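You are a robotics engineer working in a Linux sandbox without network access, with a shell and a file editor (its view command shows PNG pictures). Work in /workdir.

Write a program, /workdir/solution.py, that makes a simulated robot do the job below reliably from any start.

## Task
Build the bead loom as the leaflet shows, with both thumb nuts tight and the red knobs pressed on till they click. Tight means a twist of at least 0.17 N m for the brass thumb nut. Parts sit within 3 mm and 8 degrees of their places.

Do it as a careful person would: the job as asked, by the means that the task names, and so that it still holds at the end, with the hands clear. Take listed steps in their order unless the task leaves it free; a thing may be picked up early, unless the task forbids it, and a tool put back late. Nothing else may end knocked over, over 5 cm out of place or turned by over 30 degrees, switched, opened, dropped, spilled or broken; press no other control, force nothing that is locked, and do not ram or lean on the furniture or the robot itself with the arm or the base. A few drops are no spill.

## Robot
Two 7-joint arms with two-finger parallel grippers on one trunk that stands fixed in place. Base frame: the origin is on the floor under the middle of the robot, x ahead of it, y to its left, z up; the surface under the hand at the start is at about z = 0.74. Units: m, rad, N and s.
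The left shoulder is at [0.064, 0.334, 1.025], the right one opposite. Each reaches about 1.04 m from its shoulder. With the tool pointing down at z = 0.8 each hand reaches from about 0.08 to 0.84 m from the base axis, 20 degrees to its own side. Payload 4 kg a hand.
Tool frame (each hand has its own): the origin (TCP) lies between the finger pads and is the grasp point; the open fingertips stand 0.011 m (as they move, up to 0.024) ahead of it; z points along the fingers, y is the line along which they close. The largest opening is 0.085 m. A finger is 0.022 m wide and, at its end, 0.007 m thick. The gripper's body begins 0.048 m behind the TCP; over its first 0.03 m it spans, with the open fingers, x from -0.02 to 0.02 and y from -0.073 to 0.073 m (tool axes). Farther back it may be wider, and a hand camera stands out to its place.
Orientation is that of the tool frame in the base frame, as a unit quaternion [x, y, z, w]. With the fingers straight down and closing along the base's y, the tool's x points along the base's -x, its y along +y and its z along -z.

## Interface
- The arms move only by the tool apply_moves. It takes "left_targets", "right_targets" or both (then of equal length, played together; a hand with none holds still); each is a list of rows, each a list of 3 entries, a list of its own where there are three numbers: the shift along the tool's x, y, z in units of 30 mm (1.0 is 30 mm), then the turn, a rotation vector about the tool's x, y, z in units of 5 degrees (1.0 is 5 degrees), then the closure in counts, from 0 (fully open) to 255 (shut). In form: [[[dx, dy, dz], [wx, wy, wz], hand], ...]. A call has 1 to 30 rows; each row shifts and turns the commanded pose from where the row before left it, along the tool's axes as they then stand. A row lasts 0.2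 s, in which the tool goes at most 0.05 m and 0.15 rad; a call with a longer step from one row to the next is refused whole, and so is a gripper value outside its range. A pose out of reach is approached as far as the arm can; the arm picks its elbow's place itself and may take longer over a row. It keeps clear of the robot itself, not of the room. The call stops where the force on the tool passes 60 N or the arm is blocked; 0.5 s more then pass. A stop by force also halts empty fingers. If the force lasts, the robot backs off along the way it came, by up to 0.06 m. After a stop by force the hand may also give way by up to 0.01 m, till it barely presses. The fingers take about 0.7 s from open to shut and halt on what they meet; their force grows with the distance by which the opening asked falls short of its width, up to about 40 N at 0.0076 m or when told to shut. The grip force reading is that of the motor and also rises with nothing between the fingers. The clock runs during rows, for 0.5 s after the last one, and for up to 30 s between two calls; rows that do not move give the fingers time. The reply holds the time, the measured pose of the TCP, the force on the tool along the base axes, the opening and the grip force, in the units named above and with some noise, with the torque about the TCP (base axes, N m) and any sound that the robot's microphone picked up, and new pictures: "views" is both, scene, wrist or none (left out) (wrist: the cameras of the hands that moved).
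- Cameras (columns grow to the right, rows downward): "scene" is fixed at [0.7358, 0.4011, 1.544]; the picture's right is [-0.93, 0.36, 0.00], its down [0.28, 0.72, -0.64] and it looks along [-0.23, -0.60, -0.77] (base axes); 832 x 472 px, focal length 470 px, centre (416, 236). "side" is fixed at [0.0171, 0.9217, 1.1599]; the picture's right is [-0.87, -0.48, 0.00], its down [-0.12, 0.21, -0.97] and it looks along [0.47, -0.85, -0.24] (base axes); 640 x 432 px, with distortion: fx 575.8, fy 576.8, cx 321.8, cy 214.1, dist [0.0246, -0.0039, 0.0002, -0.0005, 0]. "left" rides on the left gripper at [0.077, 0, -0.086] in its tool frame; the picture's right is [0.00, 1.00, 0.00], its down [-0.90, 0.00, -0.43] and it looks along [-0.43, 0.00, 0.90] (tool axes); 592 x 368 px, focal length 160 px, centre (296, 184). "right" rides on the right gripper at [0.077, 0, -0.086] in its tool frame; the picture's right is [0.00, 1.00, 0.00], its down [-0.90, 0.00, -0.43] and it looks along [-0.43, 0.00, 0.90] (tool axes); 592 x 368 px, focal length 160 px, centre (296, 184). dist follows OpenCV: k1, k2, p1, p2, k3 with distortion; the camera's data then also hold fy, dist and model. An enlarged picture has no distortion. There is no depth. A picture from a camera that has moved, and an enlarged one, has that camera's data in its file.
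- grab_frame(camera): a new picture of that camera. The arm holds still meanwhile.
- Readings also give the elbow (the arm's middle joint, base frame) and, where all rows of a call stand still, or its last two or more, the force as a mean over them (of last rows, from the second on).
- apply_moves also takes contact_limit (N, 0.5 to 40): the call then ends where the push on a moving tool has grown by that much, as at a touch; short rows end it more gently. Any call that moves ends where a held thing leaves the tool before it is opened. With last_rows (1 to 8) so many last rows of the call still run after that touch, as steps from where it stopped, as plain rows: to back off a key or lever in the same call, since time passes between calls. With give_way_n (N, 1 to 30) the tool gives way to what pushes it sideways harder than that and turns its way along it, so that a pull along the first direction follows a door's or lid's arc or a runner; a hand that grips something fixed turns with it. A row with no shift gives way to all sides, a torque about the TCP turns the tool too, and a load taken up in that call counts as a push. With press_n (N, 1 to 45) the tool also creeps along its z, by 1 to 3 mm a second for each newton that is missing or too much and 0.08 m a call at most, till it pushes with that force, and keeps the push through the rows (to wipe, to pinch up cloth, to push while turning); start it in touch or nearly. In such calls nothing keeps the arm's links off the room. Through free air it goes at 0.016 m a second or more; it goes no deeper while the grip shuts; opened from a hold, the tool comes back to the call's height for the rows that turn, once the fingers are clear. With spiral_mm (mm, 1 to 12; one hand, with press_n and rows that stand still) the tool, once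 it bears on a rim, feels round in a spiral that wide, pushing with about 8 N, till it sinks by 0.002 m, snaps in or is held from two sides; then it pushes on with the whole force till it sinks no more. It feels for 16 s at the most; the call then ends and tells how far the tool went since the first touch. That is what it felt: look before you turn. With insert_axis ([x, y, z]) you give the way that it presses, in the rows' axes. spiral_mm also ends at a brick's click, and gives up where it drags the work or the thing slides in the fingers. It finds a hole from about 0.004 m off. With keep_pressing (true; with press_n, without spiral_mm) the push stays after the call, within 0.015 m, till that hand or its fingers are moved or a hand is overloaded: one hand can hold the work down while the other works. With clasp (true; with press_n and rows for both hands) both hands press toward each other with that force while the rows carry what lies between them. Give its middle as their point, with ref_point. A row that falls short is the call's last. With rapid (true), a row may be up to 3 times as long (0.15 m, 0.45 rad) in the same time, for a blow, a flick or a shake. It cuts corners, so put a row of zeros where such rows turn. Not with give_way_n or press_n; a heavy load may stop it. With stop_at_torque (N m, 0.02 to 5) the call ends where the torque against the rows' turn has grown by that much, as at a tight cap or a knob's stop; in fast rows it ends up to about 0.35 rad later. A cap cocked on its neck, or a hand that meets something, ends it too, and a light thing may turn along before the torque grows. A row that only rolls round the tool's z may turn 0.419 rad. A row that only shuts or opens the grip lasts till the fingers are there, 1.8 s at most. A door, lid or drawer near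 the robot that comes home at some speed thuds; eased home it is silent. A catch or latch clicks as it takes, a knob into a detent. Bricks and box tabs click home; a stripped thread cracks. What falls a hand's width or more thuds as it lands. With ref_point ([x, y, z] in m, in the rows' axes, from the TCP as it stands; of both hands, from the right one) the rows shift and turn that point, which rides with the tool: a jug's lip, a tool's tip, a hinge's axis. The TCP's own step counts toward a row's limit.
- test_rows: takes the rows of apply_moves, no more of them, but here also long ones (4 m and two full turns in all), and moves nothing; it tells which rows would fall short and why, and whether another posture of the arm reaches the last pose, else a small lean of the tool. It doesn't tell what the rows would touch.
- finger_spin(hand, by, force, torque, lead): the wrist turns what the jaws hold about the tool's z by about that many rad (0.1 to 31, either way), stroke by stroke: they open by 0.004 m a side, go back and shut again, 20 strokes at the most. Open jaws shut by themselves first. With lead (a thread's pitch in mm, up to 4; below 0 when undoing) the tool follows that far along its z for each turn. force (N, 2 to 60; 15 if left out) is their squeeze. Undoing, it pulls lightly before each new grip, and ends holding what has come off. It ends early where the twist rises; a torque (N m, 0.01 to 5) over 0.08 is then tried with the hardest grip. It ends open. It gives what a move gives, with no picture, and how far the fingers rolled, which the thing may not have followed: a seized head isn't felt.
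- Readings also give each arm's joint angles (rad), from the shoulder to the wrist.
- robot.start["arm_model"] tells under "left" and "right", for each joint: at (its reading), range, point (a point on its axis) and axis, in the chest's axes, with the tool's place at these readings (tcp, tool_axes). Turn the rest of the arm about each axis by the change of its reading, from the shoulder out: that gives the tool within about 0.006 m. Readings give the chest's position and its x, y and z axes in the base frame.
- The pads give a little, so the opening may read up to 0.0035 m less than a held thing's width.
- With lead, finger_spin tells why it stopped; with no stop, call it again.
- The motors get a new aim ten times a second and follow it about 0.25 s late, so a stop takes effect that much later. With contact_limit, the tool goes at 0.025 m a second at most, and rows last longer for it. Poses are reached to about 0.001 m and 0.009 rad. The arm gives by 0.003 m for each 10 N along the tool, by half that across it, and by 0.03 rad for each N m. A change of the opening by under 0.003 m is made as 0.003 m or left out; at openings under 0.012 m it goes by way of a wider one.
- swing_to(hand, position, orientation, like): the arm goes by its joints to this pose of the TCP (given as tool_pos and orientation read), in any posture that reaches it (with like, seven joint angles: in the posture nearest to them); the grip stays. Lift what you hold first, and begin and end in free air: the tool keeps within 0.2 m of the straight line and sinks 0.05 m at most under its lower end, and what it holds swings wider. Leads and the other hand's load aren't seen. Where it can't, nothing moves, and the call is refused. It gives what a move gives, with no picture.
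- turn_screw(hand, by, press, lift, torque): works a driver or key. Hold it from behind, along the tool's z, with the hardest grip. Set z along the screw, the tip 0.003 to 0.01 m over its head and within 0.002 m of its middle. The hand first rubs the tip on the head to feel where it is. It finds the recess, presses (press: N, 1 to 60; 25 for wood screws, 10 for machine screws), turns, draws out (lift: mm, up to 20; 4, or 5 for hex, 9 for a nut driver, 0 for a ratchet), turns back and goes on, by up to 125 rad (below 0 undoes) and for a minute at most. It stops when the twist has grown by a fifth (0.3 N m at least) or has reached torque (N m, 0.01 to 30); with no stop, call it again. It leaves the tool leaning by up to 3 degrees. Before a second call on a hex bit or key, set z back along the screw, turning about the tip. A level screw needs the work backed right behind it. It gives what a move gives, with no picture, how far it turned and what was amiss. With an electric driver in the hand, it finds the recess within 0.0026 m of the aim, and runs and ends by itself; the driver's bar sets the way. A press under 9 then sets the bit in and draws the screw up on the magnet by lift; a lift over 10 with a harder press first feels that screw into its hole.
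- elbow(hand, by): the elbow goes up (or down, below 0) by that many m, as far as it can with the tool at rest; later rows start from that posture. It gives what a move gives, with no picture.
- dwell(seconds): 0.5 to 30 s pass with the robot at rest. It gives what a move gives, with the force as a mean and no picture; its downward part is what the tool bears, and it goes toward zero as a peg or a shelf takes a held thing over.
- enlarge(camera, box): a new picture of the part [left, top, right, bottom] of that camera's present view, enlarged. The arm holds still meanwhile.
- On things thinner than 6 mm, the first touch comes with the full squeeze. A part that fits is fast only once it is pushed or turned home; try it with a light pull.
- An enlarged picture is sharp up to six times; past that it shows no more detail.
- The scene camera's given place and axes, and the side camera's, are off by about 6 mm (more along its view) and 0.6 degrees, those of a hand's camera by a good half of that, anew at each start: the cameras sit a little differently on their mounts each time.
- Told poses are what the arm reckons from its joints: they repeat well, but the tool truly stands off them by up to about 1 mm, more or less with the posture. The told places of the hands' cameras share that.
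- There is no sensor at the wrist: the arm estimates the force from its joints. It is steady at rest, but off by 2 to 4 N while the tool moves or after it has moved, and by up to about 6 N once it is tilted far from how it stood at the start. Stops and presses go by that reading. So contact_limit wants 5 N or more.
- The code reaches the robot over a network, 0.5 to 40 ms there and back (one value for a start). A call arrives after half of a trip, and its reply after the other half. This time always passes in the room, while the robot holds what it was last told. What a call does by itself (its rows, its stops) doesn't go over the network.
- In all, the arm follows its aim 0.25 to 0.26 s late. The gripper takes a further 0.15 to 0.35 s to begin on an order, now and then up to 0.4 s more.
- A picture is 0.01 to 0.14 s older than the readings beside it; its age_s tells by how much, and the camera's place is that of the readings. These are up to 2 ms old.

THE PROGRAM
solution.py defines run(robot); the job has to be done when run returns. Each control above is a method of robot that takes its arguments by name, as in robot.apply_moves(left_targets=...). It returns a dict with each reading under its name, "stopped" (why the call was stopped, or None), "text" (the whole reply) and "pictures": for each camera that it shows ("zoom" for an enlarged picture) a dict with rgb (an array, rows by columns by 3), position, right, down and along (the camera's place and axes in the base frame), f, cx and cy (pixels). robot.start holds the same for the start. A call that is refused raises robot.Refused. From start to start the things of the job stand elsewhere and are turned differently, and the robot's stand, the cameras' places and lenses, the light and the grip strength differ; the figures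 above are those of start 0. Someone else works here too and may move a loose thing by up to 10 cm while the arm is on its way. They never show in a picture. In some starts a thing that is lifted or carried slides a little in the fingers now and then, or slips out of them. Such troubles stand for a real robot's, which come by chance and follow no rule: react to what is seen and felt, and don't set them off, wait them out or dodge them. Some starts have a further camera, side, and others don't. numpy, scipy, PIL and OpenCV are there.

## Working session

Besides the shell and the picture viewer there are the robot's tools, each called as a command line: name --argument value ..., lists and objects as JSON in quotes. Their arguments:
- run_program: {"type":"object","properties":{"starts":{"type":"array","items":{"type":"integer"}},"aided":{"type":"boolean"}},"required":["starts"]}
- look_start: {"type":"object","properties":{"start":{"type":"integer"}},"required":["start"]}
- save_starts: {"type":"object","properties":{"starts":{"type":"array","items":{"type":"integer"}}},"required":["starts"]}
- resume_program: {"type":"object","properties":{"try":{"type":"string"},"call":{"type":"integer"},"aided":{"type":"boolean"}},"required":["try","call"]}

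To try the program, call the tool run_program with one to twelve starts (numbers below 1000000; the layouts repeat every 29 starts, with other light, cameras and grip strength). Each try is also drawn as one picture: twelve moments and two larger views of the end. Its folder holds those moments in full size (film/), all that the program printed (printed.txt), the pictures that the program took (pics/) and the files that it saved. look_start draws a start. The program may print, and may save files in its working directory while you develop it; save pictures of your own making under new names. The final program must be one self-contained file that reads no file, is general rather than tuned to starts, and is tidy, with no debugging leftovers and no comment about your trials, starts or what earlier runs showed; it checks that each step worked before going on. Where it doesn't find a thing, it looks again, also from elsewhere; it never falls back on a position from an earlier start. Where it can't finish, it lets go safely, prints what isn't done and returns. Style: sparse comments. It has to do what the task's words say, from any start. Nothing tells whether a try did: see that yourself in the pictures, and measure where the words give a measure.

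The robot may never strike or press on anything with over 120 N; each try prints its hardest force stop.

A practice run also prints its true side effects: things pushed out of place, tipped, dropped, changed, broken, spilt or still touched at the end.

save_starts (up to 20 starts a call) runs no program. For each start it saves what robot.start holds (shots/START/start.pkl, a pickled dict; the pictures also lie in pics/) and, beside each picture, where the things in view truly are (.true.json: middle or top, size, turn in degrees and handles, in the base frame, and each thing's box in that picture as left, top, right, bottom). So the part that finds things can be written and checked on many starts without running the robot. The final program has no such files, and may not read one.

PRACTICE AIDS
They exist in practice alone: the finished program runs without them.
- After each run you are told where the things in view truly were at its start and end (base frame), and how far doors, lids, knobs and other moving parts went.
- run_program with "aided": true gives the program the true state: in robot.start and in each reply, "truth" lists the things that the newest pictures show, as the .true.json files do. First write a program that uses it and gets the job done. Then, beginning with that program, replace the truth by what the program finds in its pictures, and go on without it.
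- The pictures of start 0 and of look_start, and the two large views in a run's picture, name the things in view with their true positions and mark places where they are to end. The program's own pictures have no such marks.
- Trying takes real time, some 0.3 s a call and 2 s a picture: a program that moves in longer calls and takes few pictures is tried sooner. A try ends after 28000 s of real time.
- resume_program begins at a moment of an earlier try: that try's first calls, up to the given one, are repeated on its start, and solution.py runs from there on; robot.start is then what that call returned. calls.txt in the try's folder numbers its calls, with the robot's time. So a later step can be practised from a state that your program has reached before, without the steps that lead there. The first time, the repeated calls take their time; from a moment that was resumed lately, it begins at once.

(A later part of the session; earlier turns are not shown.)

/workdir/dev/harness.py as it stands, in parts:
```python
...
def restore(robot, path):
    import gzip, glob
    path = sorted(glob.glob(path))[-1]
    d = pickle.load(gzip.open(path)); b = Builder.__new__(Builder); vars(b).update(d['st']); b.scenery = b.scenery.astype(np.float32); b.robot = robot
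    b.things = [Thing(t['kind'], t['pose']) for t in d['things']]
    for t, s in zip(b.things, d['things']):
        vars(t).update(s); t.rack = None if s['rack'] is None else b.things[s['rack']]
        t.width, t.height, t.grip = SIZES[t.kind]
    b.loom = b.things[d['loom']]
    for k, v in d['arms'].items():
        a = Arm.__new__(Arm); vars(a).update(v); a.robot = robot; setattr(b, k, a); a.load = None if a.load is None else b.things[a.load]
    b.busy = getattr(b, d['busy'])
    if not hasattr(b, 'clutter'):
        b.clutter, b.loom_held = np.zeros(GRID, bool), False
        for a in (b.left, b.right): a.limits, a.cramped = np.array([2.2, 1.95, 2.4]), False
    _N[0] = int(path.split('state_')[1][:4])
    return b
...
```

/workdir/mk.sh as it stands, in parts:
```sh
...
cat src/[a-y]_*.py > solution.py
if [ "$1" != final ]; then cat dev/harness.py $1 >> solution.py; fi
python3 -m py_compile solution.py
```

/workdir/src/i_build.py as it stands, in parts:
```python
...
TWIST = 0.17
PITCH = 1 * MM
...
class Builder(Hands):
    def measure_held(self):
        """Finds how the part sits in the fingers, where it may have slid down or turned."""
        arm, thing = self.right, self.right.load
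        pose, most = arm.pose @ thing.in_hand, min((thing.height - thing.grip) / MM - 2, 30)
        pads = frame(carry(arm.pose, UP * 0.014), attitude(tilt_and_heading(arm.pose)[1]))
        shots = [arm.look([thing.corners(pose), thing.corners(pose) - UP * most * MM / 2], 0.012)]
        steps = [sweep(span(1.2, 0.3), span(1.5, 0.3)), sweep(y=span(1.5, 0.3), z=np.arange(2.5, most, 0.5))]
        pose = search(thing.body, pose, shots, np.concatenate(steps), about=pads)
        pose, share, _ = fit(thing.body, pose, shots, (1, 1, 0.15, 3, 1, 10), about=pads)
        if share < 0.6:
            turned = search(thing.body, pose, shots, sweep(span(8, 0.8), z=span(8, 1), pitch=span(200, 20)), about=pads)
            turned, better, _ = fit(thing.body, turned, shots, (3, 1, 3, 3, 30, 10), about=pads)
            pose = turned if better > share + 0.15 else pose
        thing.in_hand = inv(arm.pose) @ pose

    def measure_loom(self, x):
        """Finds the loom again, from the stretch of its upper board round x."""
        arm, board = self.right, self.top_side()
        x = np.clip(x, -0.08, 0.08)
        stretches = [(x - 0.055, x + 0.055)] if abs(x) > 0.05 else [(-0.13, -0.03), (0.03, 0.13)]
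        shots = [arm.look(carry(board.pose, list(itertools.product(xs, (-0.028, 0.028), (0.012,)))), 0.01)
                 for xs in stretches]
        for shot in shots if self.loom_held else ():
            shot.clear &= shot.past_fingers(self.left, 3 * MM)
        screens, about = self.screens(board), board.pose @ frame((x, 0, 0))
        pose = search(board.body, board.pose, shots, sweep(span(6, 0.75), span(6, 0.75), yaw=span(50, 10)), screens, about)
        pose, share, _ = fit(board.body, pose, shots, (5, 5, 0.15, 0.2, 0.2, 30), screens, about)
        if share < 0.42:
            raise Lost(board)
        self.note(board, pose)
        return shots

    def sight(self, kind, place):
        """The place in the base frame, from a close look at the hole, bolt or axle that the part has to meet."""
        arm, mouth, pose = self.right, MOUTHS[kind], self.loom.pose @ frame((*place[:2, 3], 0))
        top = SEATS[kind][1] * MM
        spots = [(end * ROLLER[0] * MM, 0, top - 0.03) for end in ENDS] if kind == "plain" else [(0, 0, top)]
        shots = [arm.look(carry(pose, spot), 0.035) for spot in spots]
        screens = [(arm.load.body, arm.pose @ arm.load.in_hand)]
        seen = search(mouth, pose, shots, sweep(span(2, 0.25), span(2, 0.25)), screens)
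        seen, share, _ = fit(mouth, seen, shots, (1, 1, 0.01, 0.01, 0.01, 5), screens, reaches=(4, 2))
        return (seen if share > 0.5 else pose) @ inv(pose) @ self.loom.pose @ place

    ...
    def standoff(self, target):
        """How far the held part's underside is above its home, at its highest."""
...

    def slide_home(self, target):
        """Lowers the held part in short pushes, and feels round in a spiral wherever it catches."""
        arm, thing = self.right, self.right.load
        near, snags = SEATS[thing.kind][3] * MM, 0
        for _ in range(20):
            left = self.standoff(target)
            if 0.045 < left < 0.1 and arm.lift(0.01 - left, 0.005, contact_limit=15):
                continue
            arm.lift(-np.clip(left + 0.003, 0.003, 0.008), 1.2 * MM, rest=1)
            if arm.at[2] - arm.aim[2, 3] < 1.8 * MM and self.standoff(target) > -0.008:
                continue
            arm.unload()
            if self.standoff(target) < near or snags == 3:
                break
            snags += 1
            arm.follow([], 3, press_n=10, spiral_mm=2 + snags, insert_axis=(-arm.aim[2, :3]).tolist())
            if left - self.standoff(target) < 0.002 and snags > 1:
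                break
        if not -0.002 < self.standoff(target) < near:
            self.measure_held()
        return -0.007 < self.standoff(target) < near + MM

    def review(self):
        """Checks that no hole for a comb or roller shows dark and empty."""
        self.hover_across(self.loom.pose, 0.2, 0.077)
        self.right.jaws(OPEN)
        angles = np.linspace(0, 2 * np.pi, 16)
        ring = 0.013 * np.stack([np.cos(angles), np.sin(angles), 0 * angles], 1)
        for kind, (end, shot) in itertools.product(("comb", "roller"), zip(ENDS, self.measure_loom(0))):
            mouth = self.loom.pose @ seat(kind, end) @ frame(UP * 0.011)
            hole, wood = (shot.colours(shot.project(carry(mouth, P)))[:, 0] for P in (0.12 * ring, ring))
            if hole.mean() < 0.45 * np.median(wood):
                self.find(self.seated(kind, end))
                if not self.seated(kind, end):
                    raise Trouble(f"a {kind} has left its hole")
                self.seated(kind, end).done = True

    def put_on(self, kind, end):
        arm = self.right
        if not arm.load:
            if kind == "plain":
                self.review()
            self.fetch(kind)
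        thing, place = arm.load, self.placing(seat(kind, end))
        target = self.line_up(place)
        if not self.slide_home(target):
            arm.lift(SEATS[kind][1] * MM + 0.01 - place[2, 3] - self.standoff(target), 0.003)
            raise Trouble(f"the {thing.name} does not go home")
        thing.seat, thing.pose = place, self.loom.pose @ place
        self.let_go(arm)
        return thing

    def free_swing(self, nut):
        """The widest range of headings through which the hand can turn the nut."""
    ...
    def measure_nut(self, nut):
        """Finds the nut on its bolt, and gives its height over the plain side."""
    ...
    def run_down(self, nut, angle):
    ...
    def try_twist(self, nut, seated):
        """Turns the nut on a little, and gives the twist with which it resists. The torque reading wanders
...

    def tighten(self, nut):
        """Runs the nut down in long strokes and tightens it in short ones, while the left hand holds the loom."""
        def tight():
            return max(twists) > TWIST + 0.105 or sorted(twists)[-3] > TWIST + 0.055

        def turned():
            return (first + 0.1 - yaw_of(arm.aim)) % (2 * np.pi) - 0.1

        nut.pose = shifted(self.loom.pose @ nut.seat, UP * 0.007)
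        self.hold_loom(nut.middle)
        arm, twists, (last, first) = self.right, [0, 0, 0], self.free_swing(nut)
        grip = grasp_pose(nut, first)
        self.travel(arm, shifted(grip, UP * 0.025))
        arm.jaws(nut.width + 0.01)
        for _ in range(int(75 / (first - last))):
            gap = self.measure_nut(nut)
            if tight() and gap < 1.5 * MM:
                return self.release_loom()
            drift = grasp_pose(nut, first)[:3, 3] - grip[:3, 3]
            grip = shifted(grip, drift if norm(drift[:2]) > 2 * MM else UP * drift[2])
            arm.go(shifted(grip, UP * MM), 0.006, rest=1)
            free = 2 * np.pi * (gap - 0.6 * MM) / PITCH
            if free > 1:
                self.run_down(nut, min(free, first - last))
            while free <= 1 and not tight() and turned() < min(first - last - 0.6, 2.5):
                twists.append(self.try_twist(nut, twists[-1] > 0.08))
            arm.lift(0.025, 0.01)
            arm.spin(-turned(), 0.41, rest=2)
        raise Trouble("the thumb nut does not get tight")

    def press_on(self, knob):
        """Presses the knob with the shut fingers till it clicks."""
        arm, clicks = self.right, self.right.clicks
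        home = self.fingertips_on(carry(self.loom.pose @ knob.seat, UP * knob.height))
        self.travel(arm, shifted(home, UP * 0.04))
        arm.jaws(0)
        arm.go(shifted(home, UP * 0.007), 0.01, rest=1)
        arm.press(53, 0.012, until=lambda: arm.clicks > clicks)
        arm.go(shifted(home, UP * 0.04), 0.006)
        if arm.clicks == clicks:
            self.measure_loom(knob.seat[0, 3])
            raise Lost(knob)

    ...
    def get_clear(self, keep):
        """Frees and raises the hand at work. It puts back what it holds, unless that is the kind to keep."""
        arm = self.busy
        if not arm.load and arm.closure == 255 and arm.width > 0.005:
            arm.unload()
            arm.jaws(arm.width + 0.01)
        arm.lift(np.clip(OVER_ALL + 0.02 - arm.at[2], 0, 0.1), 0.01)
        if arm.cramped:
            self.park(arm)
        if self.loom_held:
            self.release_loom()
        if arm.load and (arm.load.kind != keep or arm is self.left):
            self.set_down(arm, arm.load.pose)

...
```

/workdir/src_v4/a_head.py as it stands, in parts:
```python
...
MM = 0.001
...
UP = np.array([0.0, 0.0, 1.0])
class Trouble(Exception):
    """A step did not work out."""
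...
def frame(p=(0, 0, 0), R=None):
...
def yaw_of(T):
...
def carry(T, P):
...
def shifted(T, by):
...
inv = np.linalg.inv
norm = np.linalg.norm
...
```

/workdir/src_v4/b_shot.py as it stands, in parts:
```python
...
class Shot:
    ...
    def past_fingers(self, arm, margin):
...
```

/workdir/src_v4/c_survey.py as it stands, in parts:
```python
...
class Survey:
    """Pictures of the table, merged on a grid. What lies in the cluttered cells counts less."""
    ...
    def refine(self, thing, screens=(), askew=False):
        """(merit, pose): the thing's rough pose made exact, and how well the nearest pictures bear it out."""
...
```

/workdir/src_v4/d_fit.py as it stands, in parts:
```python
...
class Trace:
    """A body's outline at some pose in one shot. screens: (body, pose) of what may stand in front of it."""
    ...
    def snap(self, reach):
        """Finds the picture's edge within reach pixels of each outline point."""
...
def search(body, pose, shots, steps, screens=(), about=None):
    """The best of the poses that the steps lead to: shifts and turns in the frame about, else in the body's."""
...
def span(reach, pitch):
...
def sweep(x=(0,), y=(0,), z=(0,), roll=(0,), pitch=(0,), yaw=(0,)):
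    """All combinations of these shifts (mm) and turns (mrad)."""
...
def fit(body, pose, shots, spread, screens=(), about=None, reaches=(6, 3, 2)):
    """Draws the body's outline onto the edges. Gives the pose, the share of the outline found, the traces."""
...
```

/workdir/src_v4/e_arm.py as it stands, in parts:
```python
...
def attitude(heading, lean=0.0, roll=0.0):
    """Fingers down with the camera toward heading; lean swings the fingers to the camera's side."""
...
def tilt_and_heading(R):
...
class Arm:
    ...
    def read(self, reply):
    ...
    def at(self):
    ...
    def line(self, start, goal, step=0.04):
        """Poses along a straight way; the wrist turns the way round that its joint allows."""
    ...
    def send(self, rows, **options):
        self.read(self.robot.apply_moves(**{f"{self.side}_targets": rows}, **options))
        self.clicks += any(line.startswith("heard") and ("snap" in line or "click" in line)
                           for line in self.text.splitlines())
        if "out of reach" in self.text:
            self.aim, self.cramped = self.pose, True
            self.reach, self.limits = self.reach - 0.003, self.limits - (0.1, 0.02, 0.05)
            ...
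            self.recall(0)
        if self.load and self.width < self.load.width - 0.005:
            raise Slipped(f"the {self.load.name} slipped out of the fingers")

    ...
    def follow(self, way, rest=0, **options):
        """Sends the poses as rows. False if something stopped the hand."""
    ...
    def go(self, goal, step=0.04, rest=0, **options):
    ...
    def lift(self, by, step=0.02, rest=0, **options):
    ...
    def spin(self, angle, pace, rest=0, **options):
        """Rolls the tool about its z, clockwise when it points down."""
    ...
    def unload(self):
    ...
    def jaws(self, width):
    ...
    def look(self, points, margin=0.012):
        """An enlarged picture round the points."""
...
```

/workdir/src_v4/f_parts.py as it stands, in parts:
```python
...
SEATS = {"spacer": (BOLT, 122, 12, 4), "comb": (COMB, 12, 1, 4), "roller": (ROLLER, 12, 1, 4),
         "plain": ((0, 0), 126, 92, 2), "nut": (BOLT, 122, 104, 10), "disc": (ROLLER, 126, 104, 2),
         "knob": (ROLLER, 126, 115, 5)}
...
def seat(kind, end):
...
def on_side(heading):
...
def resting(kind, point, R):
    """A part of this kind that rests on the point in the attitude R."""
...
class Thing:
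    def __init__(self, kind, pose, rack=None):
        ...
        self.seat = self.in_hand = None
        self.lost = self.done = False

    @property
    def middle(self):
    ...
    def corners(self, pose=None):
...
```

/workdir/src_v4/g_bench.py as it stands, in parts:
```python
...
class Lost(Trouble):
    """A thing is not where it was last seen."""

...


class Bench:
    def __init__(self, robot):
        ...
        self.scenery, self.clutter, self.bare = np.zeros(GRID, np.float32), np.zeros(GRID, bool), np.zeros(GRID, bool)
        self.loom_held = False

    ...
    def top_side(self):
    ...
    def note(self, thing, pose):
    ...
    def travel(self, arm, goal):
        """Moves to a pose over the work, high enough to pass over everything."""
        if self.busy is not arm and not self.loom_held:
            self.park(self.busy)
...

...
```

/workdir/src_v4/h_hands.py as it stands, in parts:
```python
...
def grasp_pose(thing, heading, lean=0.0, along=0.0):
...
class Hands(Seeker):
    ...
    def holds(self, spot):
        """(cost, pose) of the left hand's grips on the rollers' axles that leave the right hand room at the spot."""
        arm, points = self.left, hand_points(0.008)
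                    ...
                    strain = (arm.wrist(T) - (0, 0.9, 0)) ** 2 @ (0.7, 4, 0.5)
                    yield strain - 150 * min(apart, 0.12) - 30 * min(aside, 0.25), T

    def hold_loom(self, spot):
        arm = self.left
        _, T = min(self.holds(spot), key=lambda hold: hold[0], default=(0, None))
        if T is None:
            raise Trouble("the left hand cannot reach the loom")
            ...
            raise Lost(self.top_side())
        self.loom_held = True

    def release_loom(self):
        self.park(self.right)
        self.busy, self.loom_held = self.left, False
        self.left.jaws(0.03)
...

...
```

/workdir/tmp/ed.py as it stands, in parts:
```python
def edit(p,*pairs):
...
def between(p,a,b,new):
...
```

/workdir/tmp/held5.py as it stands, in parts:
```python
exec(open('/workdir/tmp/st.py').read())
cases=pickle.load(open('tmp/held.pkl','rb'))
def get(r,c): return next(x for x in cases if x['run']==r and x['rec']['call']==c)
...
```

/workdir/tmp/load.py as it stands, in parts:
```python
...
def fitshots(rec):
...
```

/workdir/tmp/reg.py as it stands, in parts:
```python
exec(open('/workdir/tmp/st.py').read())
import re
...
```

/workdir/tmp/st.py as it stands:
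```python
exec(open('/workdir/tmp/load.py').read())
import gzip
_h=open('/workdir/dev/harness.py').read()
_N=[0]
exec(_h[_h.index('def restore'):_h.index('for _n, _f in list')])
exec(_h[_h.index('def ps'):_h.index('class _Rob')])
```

```bash
cd /workdir && cat > tmp/held3.py <<'EOF'
exec(open('/workdir/tmp/st.py').read())
cases=pickle.load(open('tmp/held.pkl','rb')); out=[]
for c in cases:
    if c['i']>1: continue
    thing=Thing(c['rec']['kind'],frame()); shots=fitshots(c['rec']); T=shots[0].tool
    if c['i']==0: h=c['h0']; line=[]
    pose, most = T@h, min((thing.height - thing.grip) / MM - 2, 30)
    pads = frame(carry(T, UP * 0.014), attitude(tilt_and_heading(T)[1]))
    ways=[]
    for bonus,steps,spread in ((0.04+0.06*c['i'],sweep(y=span(1.5, 0.3), z=np.arange(0, most, 0.3)),(0.02,1,1,3,.2,10)),(0,sweep(span(4,.3), span(1.5, 0.3)),(1, 1, 0.2, 3, 1, 10))):
        p=search(thing.body,pose,shots,steps,about=pads)
        p,s,_=fit(thing.body,p,shots,spread,about=pads)
        ways.append((s+bonus,s,p,pads[:3,:3].T@(p-T@c['h0'])[:3,3]*1000))
    k=int(ways[1][0]>ways[0][0]); h=inv(T)@ways[k][2]
    line.append((k,ways))
    if c['i']==1: out.append((thing.kind,line[0][0],line[1][0],*ways[k][3],ways[k][1]))
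    if c['i']==1 and (c['spiral'] or any(abs(w[0][3][0]-w[1][3][0])>.9 or w[k][1]<.65 for k,w in line)):
        print(c['run'][1:].replace('start',''),c['rec']['call'],thing.kind,'SP' if c['spiral'] else '',' | '.join(' '.join(f'{"*" if j==k else ""}[{s:.2f} x{d[0]:.1f} z{d[2]:.1f}]' for j,(_,s,p,d) in enumerate(w)) for k,w in line))
for kind in SEATS:
    A=np.array([o[1:] for o in out if o[0]==kind]); print(kind,A.mean(0),A.std(0))
EOF
python3 tmp/held3.py
```

```text
29_28 141 comb  *[0.72 x-0.0 z0.8] [0.65 x-0.4 z-0.4] | *[0.69 x-0.0 z1.1] [0.59 x-2.1 z0.6]
29_28 175 comb SP *[0.72 x-0.0 z1.3] [0.66 x0.4 z0.3] | *[0.69 x-0.0 z1.4] [0.71 x-0.1 z1.4]
29_28 205 roller SP [0.82 x0.0 z-0.6] *[0.91 x0.5 z-0.7] | *[0.84 x0.5 z-1.1] [0.89 x0.8 z-1.1]
29_28 235 roller SP *[0.80 x0.0 z-1.0] [0.82 x0.6 z-0.4] | *[0.76 x0.0 z-1.1] [0.82 x0.5 z-1.3]
29_28 782 knob  *[0.62 x0.0 z-0.9] [0.61 x-0.1 z-0.5] | [0.75 x-0.0 z-0.8] *[0.98 x0.5 z-1.3]
30_10 280 roller  *[0.83 x0.0 z-0.0] [0.86 x0.6 z-0.1] | *[0.85 x0.0 z1.6] [0.89 x1.1 z1.3]
30_10 311 plain  *[0.88 x-0.0 z5.6] [0.37 x2.1 z0.2] | *[0.85 x-0.0 z5.8] [0.90 x0.3 z5.6]
30_17 592 nut SP *[1.00 x0.0 z-0.2] [0.98 x0.2 z-0.3] | [0.69 x0.0 z0.5] *[0.96 x1.0 z-0.3]
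30_18 134 comb SP *[0.78 x0.0 z-0.6] [0.79 x0.2 z-0.5] | *[0.80 x0.0 z-1.0] [0.85 x0.3 z-1.0]
30_18 263 plain SP *[0.88 x0.0 z-0.5] [0.87 x0.0 z-0.3] | *[0.83 x0.0 z-0.0] [0.87 x0.4 z-0.3]
30_19 313 roller  [0.57 x0.0 z0.2] *[0.80 x-3.1 z0.6] | *[0.87 x-3.2 z0.2] [0.88 x-3.6 z0.3]
30_20 320 plain SP *[0.86 x0.0 z-0.1] [0.87 x0.2 z-0.1] | *[0.86 x0.0 z-0.0] [0.87 x0.7 z-0.4]
30_20 500 nut  [0.92 x0.0 z-0.1] *[1.00 x0.2 z-0.3] | *[0.84 x0.2 z2.2] [0.78 x1.5 z0.4]
30_21 449 roller  [0.80 x0.0 z0.2] *[0.89 x0.9 z-0.0] | *[0.88 x0.9 z-0.2] [0.88 x0.9 z-0.1]
30_23 140 comb  *[0.74 x0.0 z1.3] [0.74 x0.4 z-0.4] | *[0.67 x0.0 z-0.2] [0.60 x-2.0 z1.0]
30_23 263 plain  *[0.87 x0.0 z5.1] [0.49 x4.6 z-0.8] | *[0.87 x0.0 z4.9] [0.87 x0.1 z4.9]
30_27 147 comb  *[0.71 x0.0 z2.0] [0.68 x1.1 z-0.2] | *[0.78 x0.0 z1.8] [0.73 x0.1 z2.1]
30_27 204 roller SP [0.80 x0.0 z-0.3] *[0.84 x1.1 z-0.4] | *[0.87 x1.1 z-1.3] [0.88 x1.0 z-0.9]
30_4 138 comb  *[0.66 x0.0 z-0.3] [0.70 x0.2 z-0.3] | *[0.65 x0.0 z-0.1] [0.68 x0.6 z-0.5]
30_4 267 plain SP *[0.82 x0.0 z0.4] [0.83 x0.2 z0.2] | *[0.82 x-0.0 z0.3] [0.82 x0.0 z0.4]
30_7 660 disc  *[0.59 x-0.0 z0.4] [0.57 x-0.3 z0.6] | *[0.84 x0.0 z1.5] [0.62 x0.2 z0.9]
30_9 561 disc  *[0.64 x-0.0 z0.9] [0.64 x0.2 z0.4] | *[0.79 x-0.0 z1.3] [0.79 x-0.1 z1.3]
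36_11 104 spacer  *[0.92 x-0.0 z-1.9] [0.93 x-1.1 z-0.5] | *[0.93 x-0.0 z-1.7] [0.93 x-0.3 z-1.5]
36_11 164 comb SP [0.80 x0.0 z-0.2] *[0.84 x0.1 z-0.2] | *[0.76 x0.1 z-0.4] [0.77 x0.3 z-0.4]
36_11 198 roller  *[0.88 x0.0 z-0.8] [0.88 x-0.2 z-0.4] | *[0.63 x0.0 z-1.1] [0.62 x-3.1 z-0.9]
36_11 264 plain SP *[0.87 x0.0 z3.2] [0.62 x0.6 z1.5] | *[0.88 x0.0 z3.7] [0.88 x0.2 z3.4]
36_13 197 roller SP *[0.91 x0.0 z-1.0] [0.86 x0.1 z-0.6] | *[0.93 x0.0 z-1.0] [0.94 x0.2 z-1.2]
36_14 789 knob SP *[0.72 x0.0 z-0.4] [0.76 x0.2 z-0.6] | [0.49 x0.0 z-0.2] *[0.92 x0.7 z-0.9]
36_15 180 comb  *[0.74 x0.0 z-0.5] [0.75 x0.3 z-0.5] | *[0.75 x0.0 z0.0] [0.81 x1.2 z-0.9]
36_15 240 roller SP [0.88 x0.0 z-0.2] *[0.98 x0.4 z-0.4] | *[0.91 x0.4 z-0.2] [0.93 x0.7 z-0.4]
36_16 187 roller SP *[0.92 x0.0 z-0.6] [0.91 x-0.2 z-0.3] | *[0.76 x0.0 z2.3] [0.65 x-1.8 z-0.7]
36_25 110 spacer  [0.45 x-0.0 z1.6] *[0.70 x-2.7 z-0.6] | [0.56 x-2.7 z-0.2] *[0.73 x-1.9 z-1.1]
36_25 268 plain SP *[0.80 x0.0 z-1.1] [0.82 x0.1 z-0.8] | *[0.81 x0.0 z-1.0] [0.85 x0.5 z-1.3]
36_6 166 comb  [0.80 x0.0 z0.1] *[0.88 x0.6 z-0.3] | [0.76 x0.6 z1.2] *[0.88 x1.9 z-0.2]
spacer [ 0.25   0.023 -0.039  0.048 -0.032  0.962] [0.433 0.149 0.387 0.271 1.183 0.057]
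comb [ 0.386  0.114  0.273  0.008 -0.28   0.774] [0.487 0.317 0.38  0.254 0.619 0.059]
roller [ 0.25   0.     0.04   0.068 -0.349  0.86 ] [0.433 0.    0.567 0.45  0.741 0.064]
plain [ 0.1    0.     0.038 -0.034  0.686  0.846] [0.3   0.    0.103 0.242 1.779 0.028]
nut [ 0.342  0.105  0.098  0.011 -0.247  0.964] [0.474 0.307 0.26  0.265 0.532 0.042]
disc [ 0.306  0.028 -0.023  0.002  0.133  0.881] [0.461 0.164 0.287 0.204 0.62  0.045]
knob [ 0.167  0.111  0.014 -0.005 -0.344  0.933] [0.373 0.314 0.295 0.297 0.447 0.032]
```

```bash
cd /workdir && sed -n '437,600p' runs/036_start6/log.txt | grep -E "fit plain|stopped in row|left \[" | sed 's/stopped in row \([0-9]*\).*one.\]/row \1/' | cut -c1-170; R=runs/036_start6; python3 tmp/tile.py tmp/o.jpg 2 800 $R/dbg_085* $R/dbg_087*
```

```text
[512]    left [0.349, 1.063, -0.106, 1.237, -1.218, 1.009, -0.988] 0.0074 [ 0.5 -0.9  3.1]
[516]     fit plain #85 share 0.77 n 224 [ 540.4 -292.5  832.1] yaw -106.5 ax [0. 0.] d [0.39 0.12 0.06] [ 0. -0.  1.]
[520]      > apply_moves {'stop_at_torque': 0.17} ['row 4 t 794.7 [0.54, -0.2535, 0.8707] F [1.5, 0.0, 0.1] T [-0.11, 0.32, -0.04] w 0.0246
[526]     fit plain #87 share 0.29 n 240 [ 533.6 -289.8  832. ] yaw -109.4 ax [0. 0.] d [ 0.13 -0.12  0.04] [ 0. -0. -0.]
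[555]    left [0.333, 1.072, -0.136, 1.213, -1.173, 1.005, -1.033] 0.0074 [-0.3 -0.9  2.6]
[559]     fit plain #90 share 0.77 n 210 [ 535.2 -290.   832.1] yaw -110.6 ax [0. 0.] d [-0.49 -0.41  0.14] [ 0. -0.  2.]
[563]      > apply_moves {'stop_at_torque': 0.17} ['row 6 t 868.7 [0.5366, -0.2505, 0.8709] F [0.2, 0.8, 1.0] T [-0.17, 0.12, -0.08] w 0.0246
[587]     fit plain #92 share 0.23 n 253 [ 527.8 -287.7  831.9] yaw -113.6 ax [-0. -0.] d [ 0.46  0.28 -0.1 ] [ 0.  0. -3.]
[616]    left [0.318, 1.073, -0.169, 1.213, -1.147, 0.984, -1.038] 0.0074 [-0.1 -1.2  2.2]
[620]     fit plain #95 share 0.68 n 232 [ 527.2 -287.   832.1] yaw -115.7 ax [0. 0.] d [-0.33  0.08  0.06] [-0. -0.  1.]
[624]      > apply_moves {'stop_at_torque': 0.17} ['row 3 t 964.1 [0.5324, -0.248, 0.8699] F [-0.4, -0.1, 0.4] T [-0.05, -0.05, -0.15] w 0.025
[628]      > apply_moves {'stop_at_torque': 0.17} ['row 3 t 968.6 [0.5322, -0.248, 0.87] F [-1.7, 0.5, 1.7] T [-0.38, -0.01, -0.08] w 0.0246
[632]      > apply_moves {'stop_at_torque': 0.17} ['row 4 t 973.6 [0.5314, -0.2477, 0.87] F [0.2, 0.7, -0.2] T [-0.08, 0.04, -0.14] w 0.0246
[641]     fit plain #97 share 0.14 n 271 [ 521.2 -284.3  832. ] yaw -116.2 ax [-0.  0.] d [ 0.25 -0.12  0.02] [0. 0. 2.]
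[670]    left [0.326, 1.18, -0.159, 0.946, -0.995, 1.199, -1.136] 0.0082 [-1.5 -1.4  3.2]
[674]     fit plain #100 share 0.75 n 250 [ 515.4 -280.   832. ] yaw -124.3 ax [0. 0.] d [-0.42 -0.35 -0.03] [ 0. -0.  1.]
[678]      > apply_moves {'stop_at_torque': 0.17} ['row 3 t 1047.8 [0.5264, -0.2409, 0.8703] F [-1.4, -0.7, -0.8] T [-0.02, -0.25, -0.09] w 0.025
[684]     fit plain #102 share 0.37 n 291 [ 509.9 -274.8  832.2] yaw -127.8 ax [0. 0.] d [-0.42  0.4   0.22] [  0.  -0. -12.]
```

View /workdir/tmp/o.jpg

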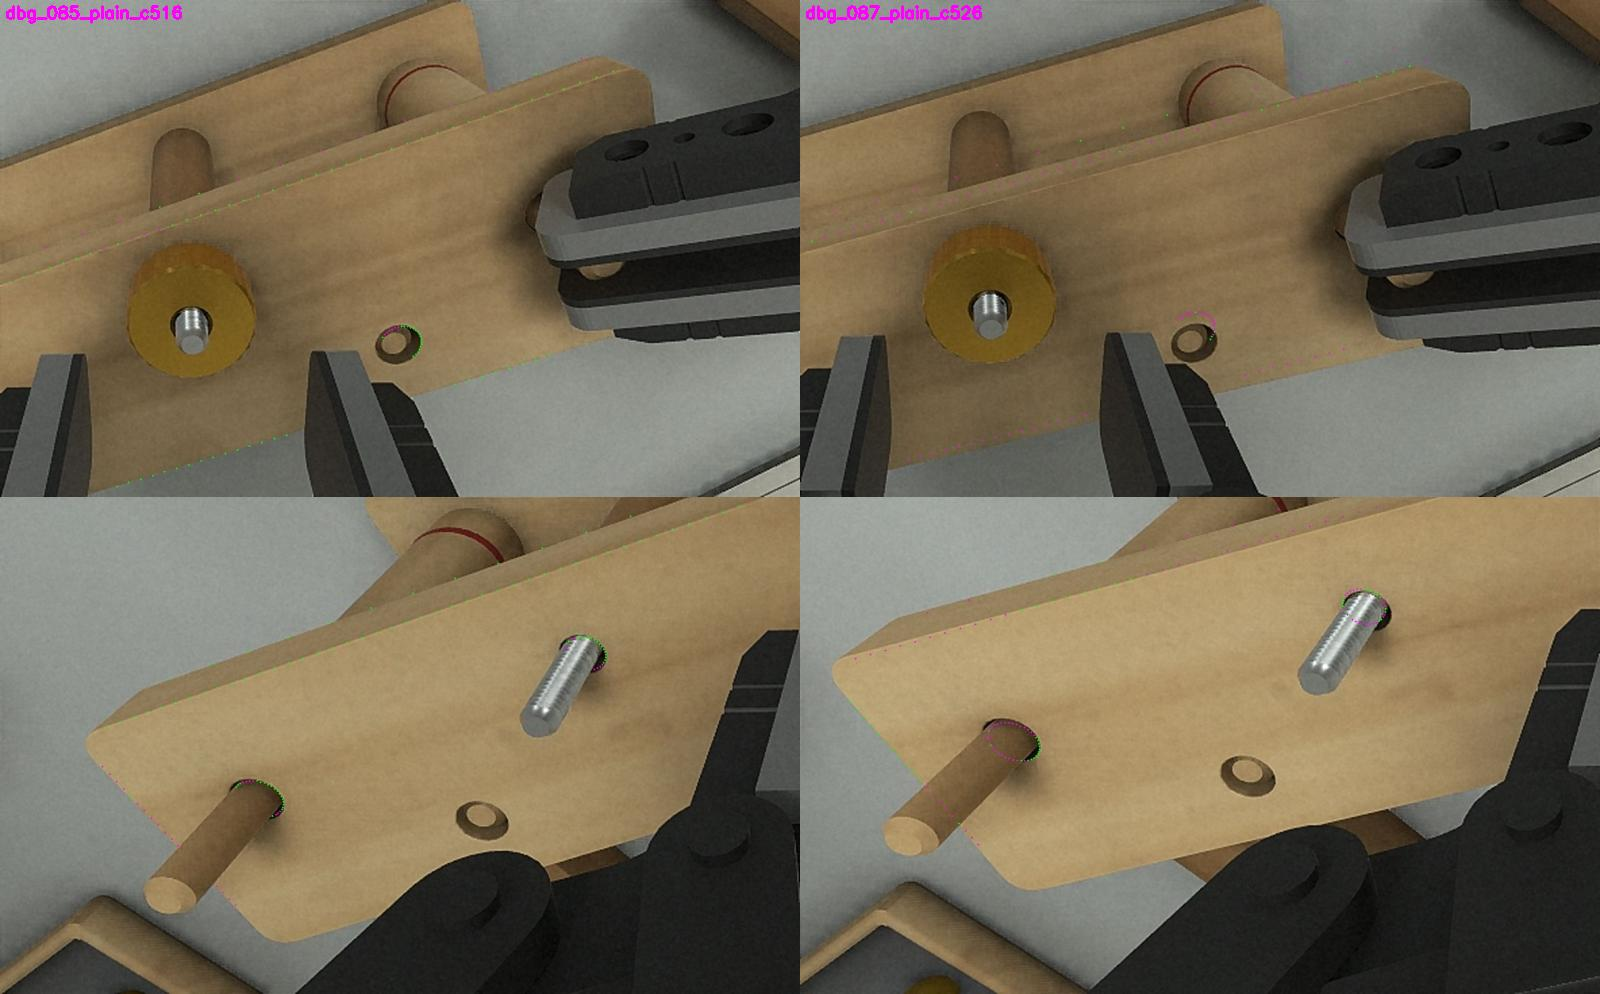

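```bash
cd /workdir && cat > tmp/e1.py <<'EOF'
exec(open('tmp/ed.py').read())
B='src/i_build.py'
between(B,'    def measure_held(self):','    def sight(self',
'''    def measure_held(self):
        """Finds how the part sits in the fingers. A slide down and a slide sideways look much alike,
        so the sideways one has to fit better."""
        def trial(steps, spread):
            start = search(thing.body, pose, shots, steps, about=pads)
            found, share, _ = fit(thing.body, start, shots, spread, about=pads)
            return share - min(40 * norm((found - pose)[:2, 3]), 0.15), found

        arm, thing = self.right, self.right.load
        pose, most = arm.pose @ thing.in_hand, min((thing.height - thing.grip) / MM - 2, 30)
        pads = frame(carry(arm.pose, UP * 0.014), attitude(tilt_and_heading(arm.pose)[1]))
        shots = [arm.look([thing.corners(pose), thing.corners(pose) - UP * most * MM / 2], 0.012)]
        trials = [trial(sweep(y=span(1.5, 0.3), z=np.arange(-3, most, 0.3)), (0.02, 1, 1, 3, 0.2, 10)),
                  trial(sweep(span(4, 0.3), span(1.5, 0.3)), (1, 1, 0.2, 3, 1, 10))]
        if max(merit for merit, _ in trials) < 0.56:
            trials.append(trial(sweep(span(8, 0.8), z=span(8, 1), pitch=span(200, 20)), (3, 1, 3, 3, 30, 10)))
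        thing.in_hand = inv(arm.pose) @ max(trials, key=lambda t: t[0])[1]

    def measure_loom(self, x):
        """Finds the loom again, from the stretch of its upper board round x."""
        arm, board = self.right, self.top_side()
        x = np.clip(x, -0.08, 0.08)
        stretches = [(x - 0.055, x + 0.055)] if abs(x) > 0.05 else [(-0.13, -0.03), (0.03, 0.13)]
        shots = [arm.look(carry(board.pose, list(itertools.product(xs, (-0.028, 0.028), (0.012,)))), 0.01)
                 for xs in stretches]
        about, steps = board.pose @ frame((x, 0, 0)), sweep(span(6, 0.75), span(6, 0.75), yaw=span(50, 10))
        if self.held_end:
            about = self.loom.pose @ seat("disc", self.held_end)
            steps = sweep(span(3.75, 0.75), span(3.75, 0.75), yaw=np.arange(-220, 50, 5))
            for shot in shots:
                shot.clear &= shot.past_fingers(self.left, 3 * MM)
        screens = self.screens(board)
        pose = search(board.body, board.pose, shots, steps, screens, about)
        pose, share, _ = fit(board.body, pose, shots, (5, 5, 0.15, 0.2, 0.2, 30), screens, about)
        if share < 0.42:
            raise Lost(board)
        self.note(board, pose)
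        return shots

''')
between(B,'    def slide_home(self','    def review(self',
'''    def peck(self, snags):
        """Lifts the held pin off the rim and moves it beside the spot where it has sunk deepest."""
        arm = self.right
        best = np.argmin([p[2] + 0.08 * MM * i for i, p in enumerate(snags)])
        aside = (0.6 + 0.3 * (len(snags) - best)) * MM * attitude(2.4 * len(snags))[:, 0]
        arm.follow([frame(p + UP * 0.003, arm.aim[:3, :3]) for p in (arm.at, snags[best] + aside)], 1)

    def slide_home(self, target):
        """Lowers the held part in short pushes, and feels round wherever it catches. A spiral would drag
        a pin over the bolted side and shake the combs out, so pins peck instead."""
        arm, thing = self.right, self.right.load
        near, snags, pin = SEATS[thing.kind][3] * MM, [], thing.kind in ("comb", "roller")
        for _ in range(24):
            left = self.standoff(target)
            if 0.045 < left < 0.1 and arm.lift(0.01 - left, 0.005, contact_limit=15):
                continue
            arm.lift(-np.clip(left + 0.003, 0.003, 0.008), 1.2 * MM, rest=1)
            if arm.at[2] - arm.aim[2, 3] < 1.8 * MM and self.standoff(target) > -0.008:
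                continue
            arm.unload()
            if self.standoff(target) < near or len(snags) == (12 if pin else 3):
                break
            snags.append(arm.at)
            if pin:
                self.peck(snags)
                continue
            arm.follow([], 3, press_n=10, spiral_mm=2 + len(snags), insert_axis=(-arm.aim[2, :3]).tolist())
            if left - self.standoff(target) < 0.002 and len(snags) > 1:
                break
        if not -0.002 < self.standoff(target) < near:
            self.measure_held()
        return -0.007 < self.standoff(target) < near + MM

''')
between(B,'    def tighten(self','    def press_on(self',
'''    def tighten(self, nut):
        """Runs the nut down in long strokes and tightens it in short ones, while the left hand holds the loom."""
        def seated():
            return max(nut.twists, default=0) > 0.11

        def tight():
            return max(nut.twists, default=0) > TWIST + 0.1 or sum(t > TWIST + 0.055 for t in nut.twists) > 2

        def turned():
            return (first + 0.1 - yaw_of(arm.aim)) % (2 * np.pi) - 0.1

        nut.pose = shifted(self.loom.pose @ nut.seat, UP * 0.007)
        self.hold_loom(nut.middle)
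        arm, (last, first) = self.right, self.free_swing(nut)
        grip = grasp_pose(nut, first)
        self.travel(arm, shifted(grip, UP * 0.025))
        arm.jaws(nut.width + 0.01)
        for _ in range(4 + int(75 / (first - last))):
            gap = self.measure_nut(nut)
            if tight() and gap < 1.5 * MM:
                return self.release_loom()
            drift = grasp_pose(nut, first)[:3, 3] - grip[:3, 3]
            grip = shifted(grip, drift if norm(drift[:2]) > 2 * MM else UP * drift[2])
            arm.go(shifted(grip, UP * MM), 0.006, rest=1)
            free = 0 if seated() else 2 * np.pi * (gap - 0.6 * MM) / PITCH
            if free > 1:
                self.run_down(nut, min(free, first - last))
            while free <= 1 and not tight() and turned() < (0.5 if seated() else min(first - last - 0.6, 2.5)):
                nut.twists.append(self.try_twist(nut, seated()))
            arm.lift(0.025, 0.01)
            arm.spin(-turned(), 0.41, rest=2)
        nut.twists.clear()
        raise Trouble("the thumb nut does not get tight")

''')
edit(B,('        if self.loom_held:\n            self.release','        if self.held_end:\n            self.release'),
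 ('thing.seat, thing.pose = place, self.loom.pose @ place','thing.seat, thing.pose, thing.twists = place, self.loom.pose @ place, []'))
edit('src/f_parts.py',('        self.lost = self.done = False\n','        self.lost = self.done = False\n        self.twists = []\n'))
edit('src/g_bench.py',('self.loom_held = False','self.held_end = 0'),('if self.loom_held:','if self.held_end:'),('not self.loom_held','not self.held_end'))
edit('src/h_hands.py',('"""(cost, pose) of the left hand\'s grips on the rollers\' axles that leave the right hand room at the spot."""','"""(cost, end, pose) of the left hand\'s grips on an axle that leave the right hand room at the spot."""'),
 ('30 * min(aside, 0.25), T','30 * min(aside, 0.25), end, T'),
 ('''        _, T = min(self.holds(spot), key=lambda hold: hold[0], default=(0, None))
        if T is None:''','''        _, end, T = min(self.holds(spot), key=lambda hold: hold[0], default=(0, 0, None))
        if not end:'''),
 ('self.loom_held = True','self.held_end = end'),('self.busy, self.loom_held = self.left, False','self.busy, self.held_end = self.left, 0'))
edit('dev/harness.py',("    _N[0] = int(path","    if not hasattr(b, 'held_end'): b.held_end = 0\n    _N[0] = int(path"))
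EOF
python3 tmp/e1.py && grep -n loom_held src/*; ./mk.sh; for d in runs/029* runs/030* runs/036*; do echo $d $(grep -o "\[.*" $d/printed.txt | head -1 | cut -c1-330 | sed 's/is not where it was/lost/g; s/out of the fingers//g'); done
```

```text
runs/029_start28 [ WARN:0@478.182] global loadsave.cpp:1063 imwrite_ Unsupported depth image for selected encoder is fallbacked to CV_8U.
runs/030_start10 ['188:line_up:the roller slipped ']
runs/030_start17 ['267:inspect:the plain side lost']
runs/030_start18 ['722:inspect:the knob lost']
runs/030_start19 ['195:line_up:the roller slipped ', '304:line_up:the arm fell short of a pose', '572:pick:the thumb nut slipped ', '599:pick:the thumb nut slipped ', '659:settle:the arm fell short of a pose', '669:settle:the arm fell short of a pose', '678:pick:the arm fell short of a pose',
runs/030_start20 ['277:pick:the plain side slipped ']
runs/030_start21 ['66:line_up:the spacer slipped ', '264:line_up:the roller slipped ', '400:line_up:the roller slipped ', '430:measure_loom:the bolted side lost', '522:find:the comb was not found', '576:find:the comb was not found']
runs/030_start23 ['295:line_up:the thumb nut slipped ']
runs/030_start27 ['423:inspect:the thumb nut lost']
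runs/030_start3
runs/030_start4 ['727:set_down:the knob slipped ', '796:inspect:the knob lost']
runs/030_start7 []
runs/030_start9 ['596:inspect:the ratchet disc lost']
runs/036_start11 []
runs/036_start12 ['296:line_up:the thumb nut slipped ', '713:inspect:the ratchet disc lost', '838:set_down:the knob slipped ']
runs/036_start13 ['247:inspect:the plain side lost', '524:measure_loom:the plain side lost', '587:measure_loom:the plain side lost', '633:measure_loom:the plain side lost', '717:measure_loom:the plain side lost']
runs/036_start14 ['747:inspect:the knob lost']
runs/036_start15 []
runs/036_start16 ['253:review:a comb has left its hole', '254:fetch:the comb cannot be picked up', '255:fetch:the comb cannot be picked up', '256:fetch:the comb cannot be picked up', '257:fetch:the comb cannot be picked up', '258:fetch:the comb cannot be picked up', '259:fetch:the comb cannot be picked up', '260:fetch:the comb cannot be picked u
runs/036_start24 []
runs/036_start25 ['300:line_up:the thumb nut slipped ']
runs/036_start3 []
runs/036_start6 ['438:measure_loom:the plain side lost', '484:measure_loom:the plain side lost', '526:measure_loom:the plain side lost', '587:measure_loom:the plain side lost', '641:measure_loom:the plain side lost', '684:measure_loom:the plain side lost',
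```

```bash
cd /workdir && cat src/c_survey.py
```

```text
def ramp(v, zero, one):
    return np.clip((v - zero) / (one - zero), 0, 1)


def likeness(rgb, white, material):
    """0 to 1: how much a colour looks like the material, given the table's colour."""
    c = np.log((rgb + 4) / (white + 4))
    warm, yellow, light = c[..., 0] - c[..., 1], c[..., 1] - c[..., 2], c[..., 0]
    tint = np.hypot(warm, yellow)
    if material == "table":
        return ramp(tint, 0.13, 0.07) * ramp(light, -0.6, -0.35)
    if material == "black":
        return ramp(tint, 0.22, 0.12) * ramp(light, -0.35, -0.65)
    if material == "steel":
        return ramp(tint, 0.2, 0.1)
    if material == "red":
        return ramp(warm - yellow, 0.15, 0.4)
    brass = ramp(yellow - warm, 0.2, 0.36)
    if material == "brass":
        return np.maximum(brass, ramp(light + 0.5 * yellow, 0.05, 0.15) * ramp(warm, 0.06, 0.03))
    wood = ramp(yellow, 0.08, 0.18) * ramp(warm - yellow, 0.15, 0.03) * ramp(warm, -0.02, 0.04) * (1 - brass)
    if material == "wood":
        return wood
    dark = ramp(warm - 0.2 * light, 0.22, 0.3)
    return wood * (dark if material == "oak" else 1 - dark)


# ---------------------------------------------------------------- the table from above

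CELL = 2.5 * MM
CORNER = np.array([0.15, -0.9])
GRID = (380, 520)
GRID_MAP = np.array([[0, CELL, CORNER[0]], [CELL, 0, CORNER[1]], [0, 0, 1]])
GRID_XY = CORNER + CELL * np.stack(np.indices(GRID), -1)


def cell(P):
    ij = np.clip(np.rint((np.asarray(P)[..., :2] - CORNER) / CELL), 0, np.array(GRID) - 1).astype(int)
    return ij[..., 0], ij[..., 1]


def box_distance(xy, centre, yaw, length, width):
    local = (xy - centre[:2]) @ turn(UP * yaw)[:2, :2]
    out = np.abs(local) - (length / 2, width / 2)
    return norm(np.maximum(out, 0), axis=-1) + np.minimum(out.max(-1), 0)


def table_colour(shot):
    spots = np.concatenate([GRID_XY[70:240:4, 60:420:4], np.full((43, 90, 1), TABLE)], -1)
    uv = shot.project(spots.reshape(-1, 3))
    uv = uv[shot.shows(uv)]
    return np.median(shot.colours(uv), 0) if len(uv) > 200 else shot.arm.white


def backdrop(shot, white):
    """The table's colour as it varies over the picture."""
    weight = (likeness(shot.smooth, white, "table") * shot.clear)[..., None]
    mean = cv2.blur(np.dstack([shot.smooth * weight, weight]), (int(0.3 * shot.f),) * 2)
    return (mean[..., :3] + 0.02 * white) / (mean[..., 3:] + 0.02)


def peaks(score, least, apart):
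    score, found = score.copy(), []
    while score.max() > least and len(found) < 8:
        at = np.unravel_index(score.argmax(), score.shape)
        found.append((float(score[at]), at))
        score[norm(GRID_XY - GRID_XY[at], axis=-1) < apart] = -9
    return found


def layer(share, counts):
    return (255 * np.dstack([share * counts, counts])).astype(np.uint8)


class Survey:
    """Pictures of the table, merged on a grid. What lies in the cluttered cells counts less."""

    def __init__(self, shots, clutter, white=None):
        self.shots, self.interest = shots, 1 - np.float32(0.6) * clutter
        self.whites = [table_colour(s) if white is None else white for s in shots]
        self.kept = {}

    def layers(self, material):
        """For each picture: how much each pixel looks like the material, and whether it counts."""
        if material not in self.kept:
            self.kept[material] = [layer(likeness(s.smooth, backdrop(s, white), material), s.clear)
                                   for s, white in zip(self.shots, self.whites)]
        return self.kept[material]

    def mark_strays(self, things):
        """Adds the material "stray": whatever is neither the table nor one of these things."""
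        self.kept["stray"] = []
        for shot, table in zip(self.shots, self.layers("table")):
            usual, clear = table[..., 0] / 255, shot.clear
            tone = np.log((shot.smooth[..., 0] + 4) / (shot.smooth[..., 2] + 4))
            for thing in things:
                cover = shot.cover(thing.corners()) > 0
                if thing.body.slabs and cover.any():
                    usual[cover] = ramp(np.abs(tone[cover] - np.median(tone[cover])), 0.16, 0.06)
                else:
                    clear = clear * ~cover
            self.kept["stray"].append(layer(1 - usual, clear))

    def mosaic(self, material, height):
        total = np.zeros(GRID + (2,))
        for shot, shares in zip(self.shots, self.layers(material)):
            seen = cv2.warpPerspective(shares, shot.level_map(TABLE + height) @ GRID_MAP, GRID[::-1],
                                       flags=cv2.INTER_LINEAR | cv2.WARP_INVERSE_MAP)
            drop = shot.eye[2] - TABLE - height
            away = GRID_XY - shot.eye[:2]
            ahead = away @ shot.pose[:2, 2] - drop * shot.pose[2, 2] > 0.02
            total += seen * (ahead / (1 + (away ** 2).sum(-1) / drop ** 2) ** 3)[..., None]
        return (total[..., 0] / (total[..., 1] + 0.5)).astype(np.float32)

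    def match(self, inside, around, distance):
        core, rim = distance < -1 * MM, (distance > 6 * MM) & (distance < 12 * MM)
        return (self.interest * cv2.filter2D(inside, -1, (core / core.sum()).astype(np.float32))
                * cv2.filter2D(around, -1, (rim / rim.sum()).astype(np.float32)))

    def rounds(self, material, radius, height, floor=0.0, bare=1.0):
        """Round things: (score, pose), best first. bare is the weight given to bare table about them."""
        patch = CELL * (np.stack(np.indices((31, 31)), -1) - 15)
        inside = self.mosaic(material, floor + 0.7 * height)
        around = (1 - bare + bare * self.mosaic("table", 0.5 * height)) * (1 - inside)
        score = self.match(inside, around, norm(patch, axis=-1) - radius)
        return [(s, flat(*GRID_XY[at], TABLE + floor)) for s, at in peaks(score, 0.15, 0.02)]

    def bars(self, material, length, width, height, least=0.35):
        """Oblong things: (score, pose), best first."""
        inside = self.mosaic(material, height)
        half = int((length / 2 + 0.02) / CELL)
        patch = CELL * (np.stack(np.indices((2 * half + 1,) * 2), -1) - half)
        best, yaws = np.zeros(GRID), np.zeros(GRID)
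        for yaw in np.arange(0, np.pi, 0.009 / length):
            score = self.match(inside, 1 - inside, box_distance(patch, np.zeros(2), yaw, length, width))
            yaws[score > best], best = yaw, np.maximum(best, score)
        return [(s, flat(*GRID_XY[at], TABLE, yaws[at])) for s, at in peaks(best, least, 0.3 * length)]

    def refine(self, thing, screens=(), askew=False):
        """(merit, pose): the thing's rough pose made exact, and how well the nearest pictures bear it out."""
        shots = sorted(self.shots, key=lambda shot: norm(shot.eye - thing.middle))[:4]
        pose, about = thing.pose, thing.level_frame()
        if thing.length > 0.05:
            lifts, dips = (np.arange(-8, 13, 4), span(27, 9) / thing.length) if askew else ((0,), (0,))
            stages = [sweep(y=span(8, 1), z=lifts, pitch=dips, yaw=span(10, 2) / thing.length), sweep(span(30, 1))]
        elif thing.height > 0.05 and askew:
            about, stages = pose, [sweep(z=(0, 3, 6), roll=span(300, 20), pitch=span(300, 20))]
        else:
            stages = [sweep(span(8, 1), span(8, 1), (0, 3, 6) if askew else (0,))]
        if askew and thing.body.slabs:
            stages.append(sweep(y=span(4, 1), z=span(6, 2), roll=span(360, 40)))
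        for steps in stages:
            pose = search(thing.body, pose, shots, steps, screens, about)
        spread, reaches = (ASKEW, (5, 3, 2)) if askew else ((5, 5, 0.5, 0.3, 0.3, 30), (3, 2))
        pose, _, traces = fit(thing.body, pose, shots, spread, screens, about, reaches)
        if not traces:
            return 0.0, pose
        colour = np.concatenate([t.fitting(t.shot.colours(t.uv - 2.5 * t.normal)) for t in traces]).mean()
        return firmness(pose, traces) * min(1, sum(t.in_view for t in traces) / 2.4) * min(1, 0.4 + colour), pose

    def heights(self):
        """Height of whatever stands on the table, by matching each picture with its neighbours."""
        top = min(s.eye[2] for s in self.shots)
        levels = top - 1 / np.linspace(1 / (top - TABLE + 0.02), 1 / (top - TABLE - 0.22), 80)
        grey = [np.log(s.smooth.mean(2) + 30) for s in self.shots]
        detail = [g - cv2.GaussianBlur(g, (0, 0), 3) for g in grey]
        clear = [cv2.erode(s.clear, np.ones((13, 13), np.uint8)) for s in self.shots]
        detail = [d * c for d, c in zip(detail, clear)]
        clouds = []
        for i, shot in enumerate(self.shots):
            power = cv2.blur(detail[i] ** 2, (9, 9))
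            on_table = shot.on_level(np.stack(np.indices(power.shape)[::-1], -1), TABLE)[..., 0] > 0.3
            at = np.nonzero((power > 0.012 ** 2) & (np.abs(detail[i]) > 0.015) & on_table)
            agree = []
            for z in levels:
                both = []
                for j in range(max(0, i - 2), min(len(self.shots), i + 3)):
                    if j != i:
                        other = cv2.warpPerspective(
                            detail[j], self.shots[j].level_map(z) @ inv(shot.level_map(z)), tuple(shot.size),
                            flags=cv2.INTER_LINEAR | cv2.WARP_INVERSE_MAP)
                        both.append(2 * cv2.blur(other * detail[i], (9, 9))[at]
                                    / (power[at] + cv2.blur(other ** 2, (9, 9))[at]))
                agree.append(np.sort(both, 0)[-2:].mean(0))
            agree = np.array(agree)
            best = agree.argmax(0)
            rival = np.where(np.abs(np.arange(len(levels))[:, None] - best) > 5, agree, -1).max(0)
            sure = (agree.max(0) > 0.72) & (agree.max(0) > rival + 0.1)
            clouds.append(shot.on_level(np.stack(at[::-1], -1)[sure], levels[best[sure]]))
        heights = np.zeros(GRID, np.float32)
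        trees = [cKDTree(cloud) for cloud in clouds]
        for cloud in clouds:
            cloud = cloud[cloud[:, 2] > TABLE + 0.008]
            support = sum(np.minimum(t.query_ball_point(cloud, 0.008, return_length=True), 3) for t in trees)
            cloud = cloud[support >= 8]
            np.maximum.at(heights, cell(cloud), cloud[:, 2] - TABLE)
        return heights
```

```bash
cd /workdir
cat > tmp/ar.py <<'EOF'
exec(open('/workdir/tmp/st.py').read())
def draw(shots, items, out='tmp/o.jpg', z=1.5):
    ims=[]
    for s in shots:
        im=cv2.resize(s.rgb,None,fx=z,fy=z,interpolation=cv2.INTER_CUBIC)
        for body,pose,screens in items:
            t=Trace(s,body,pose,screens)
            if len(t.P)>8:
                t.snap(2)
                for u,f in zip(t.uv,t.found(pose)): cv2.circle(im,tuple(int(v) for v in (u+.5)*z),1,(0,255,0) if f>.5 else (255,0,255),-1)
        ims.append(im)
    cv2.imwrite(out,np.vstack([np.hstack(ims[:2]),np.hstack(ims[2:4])])[...,::-1])
def around(run,call,b):
    rec=next(f for f in pickle.load(open(f'/workdir/runs/{run}/fits.pkl','rb')) if f['by']=='around' and f['call']==call)
    S=fitshots(rec); return Survey(S,b.clutter,S[0].arm.white)
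EOF
cat > tmp/t3.py <<'EOF'
exec(open('/workdir/tmp/ar.py').read())
b=restore(None,'runs/036_start16/state_0233_step.pkl'); sv=around('036_start16',253,b)
th=b.seated('comb',-1); th.lost=True; th.seat=None
t=resting('comb',np.array([.488,-.138,.7518]),on_side(np.radians(70)))
for ask in (False,True):
    m,p=sv.refine(t,b.screens(th),ask); print(m,Thing('comb',p).middle,p[:3,2])
    if not ask: draw(sv.shots,[(t.body,p,b.screens(th))])
EOF
python3 tmp/t3.py
```

```text
0.3373609213943091 [ 0.493 -0.141  0.759] [0.366 0.931 0.   ]
0.3342146600369915 [ 0.493 -0.14   0.756] [0.368 0.926 0.081]
```

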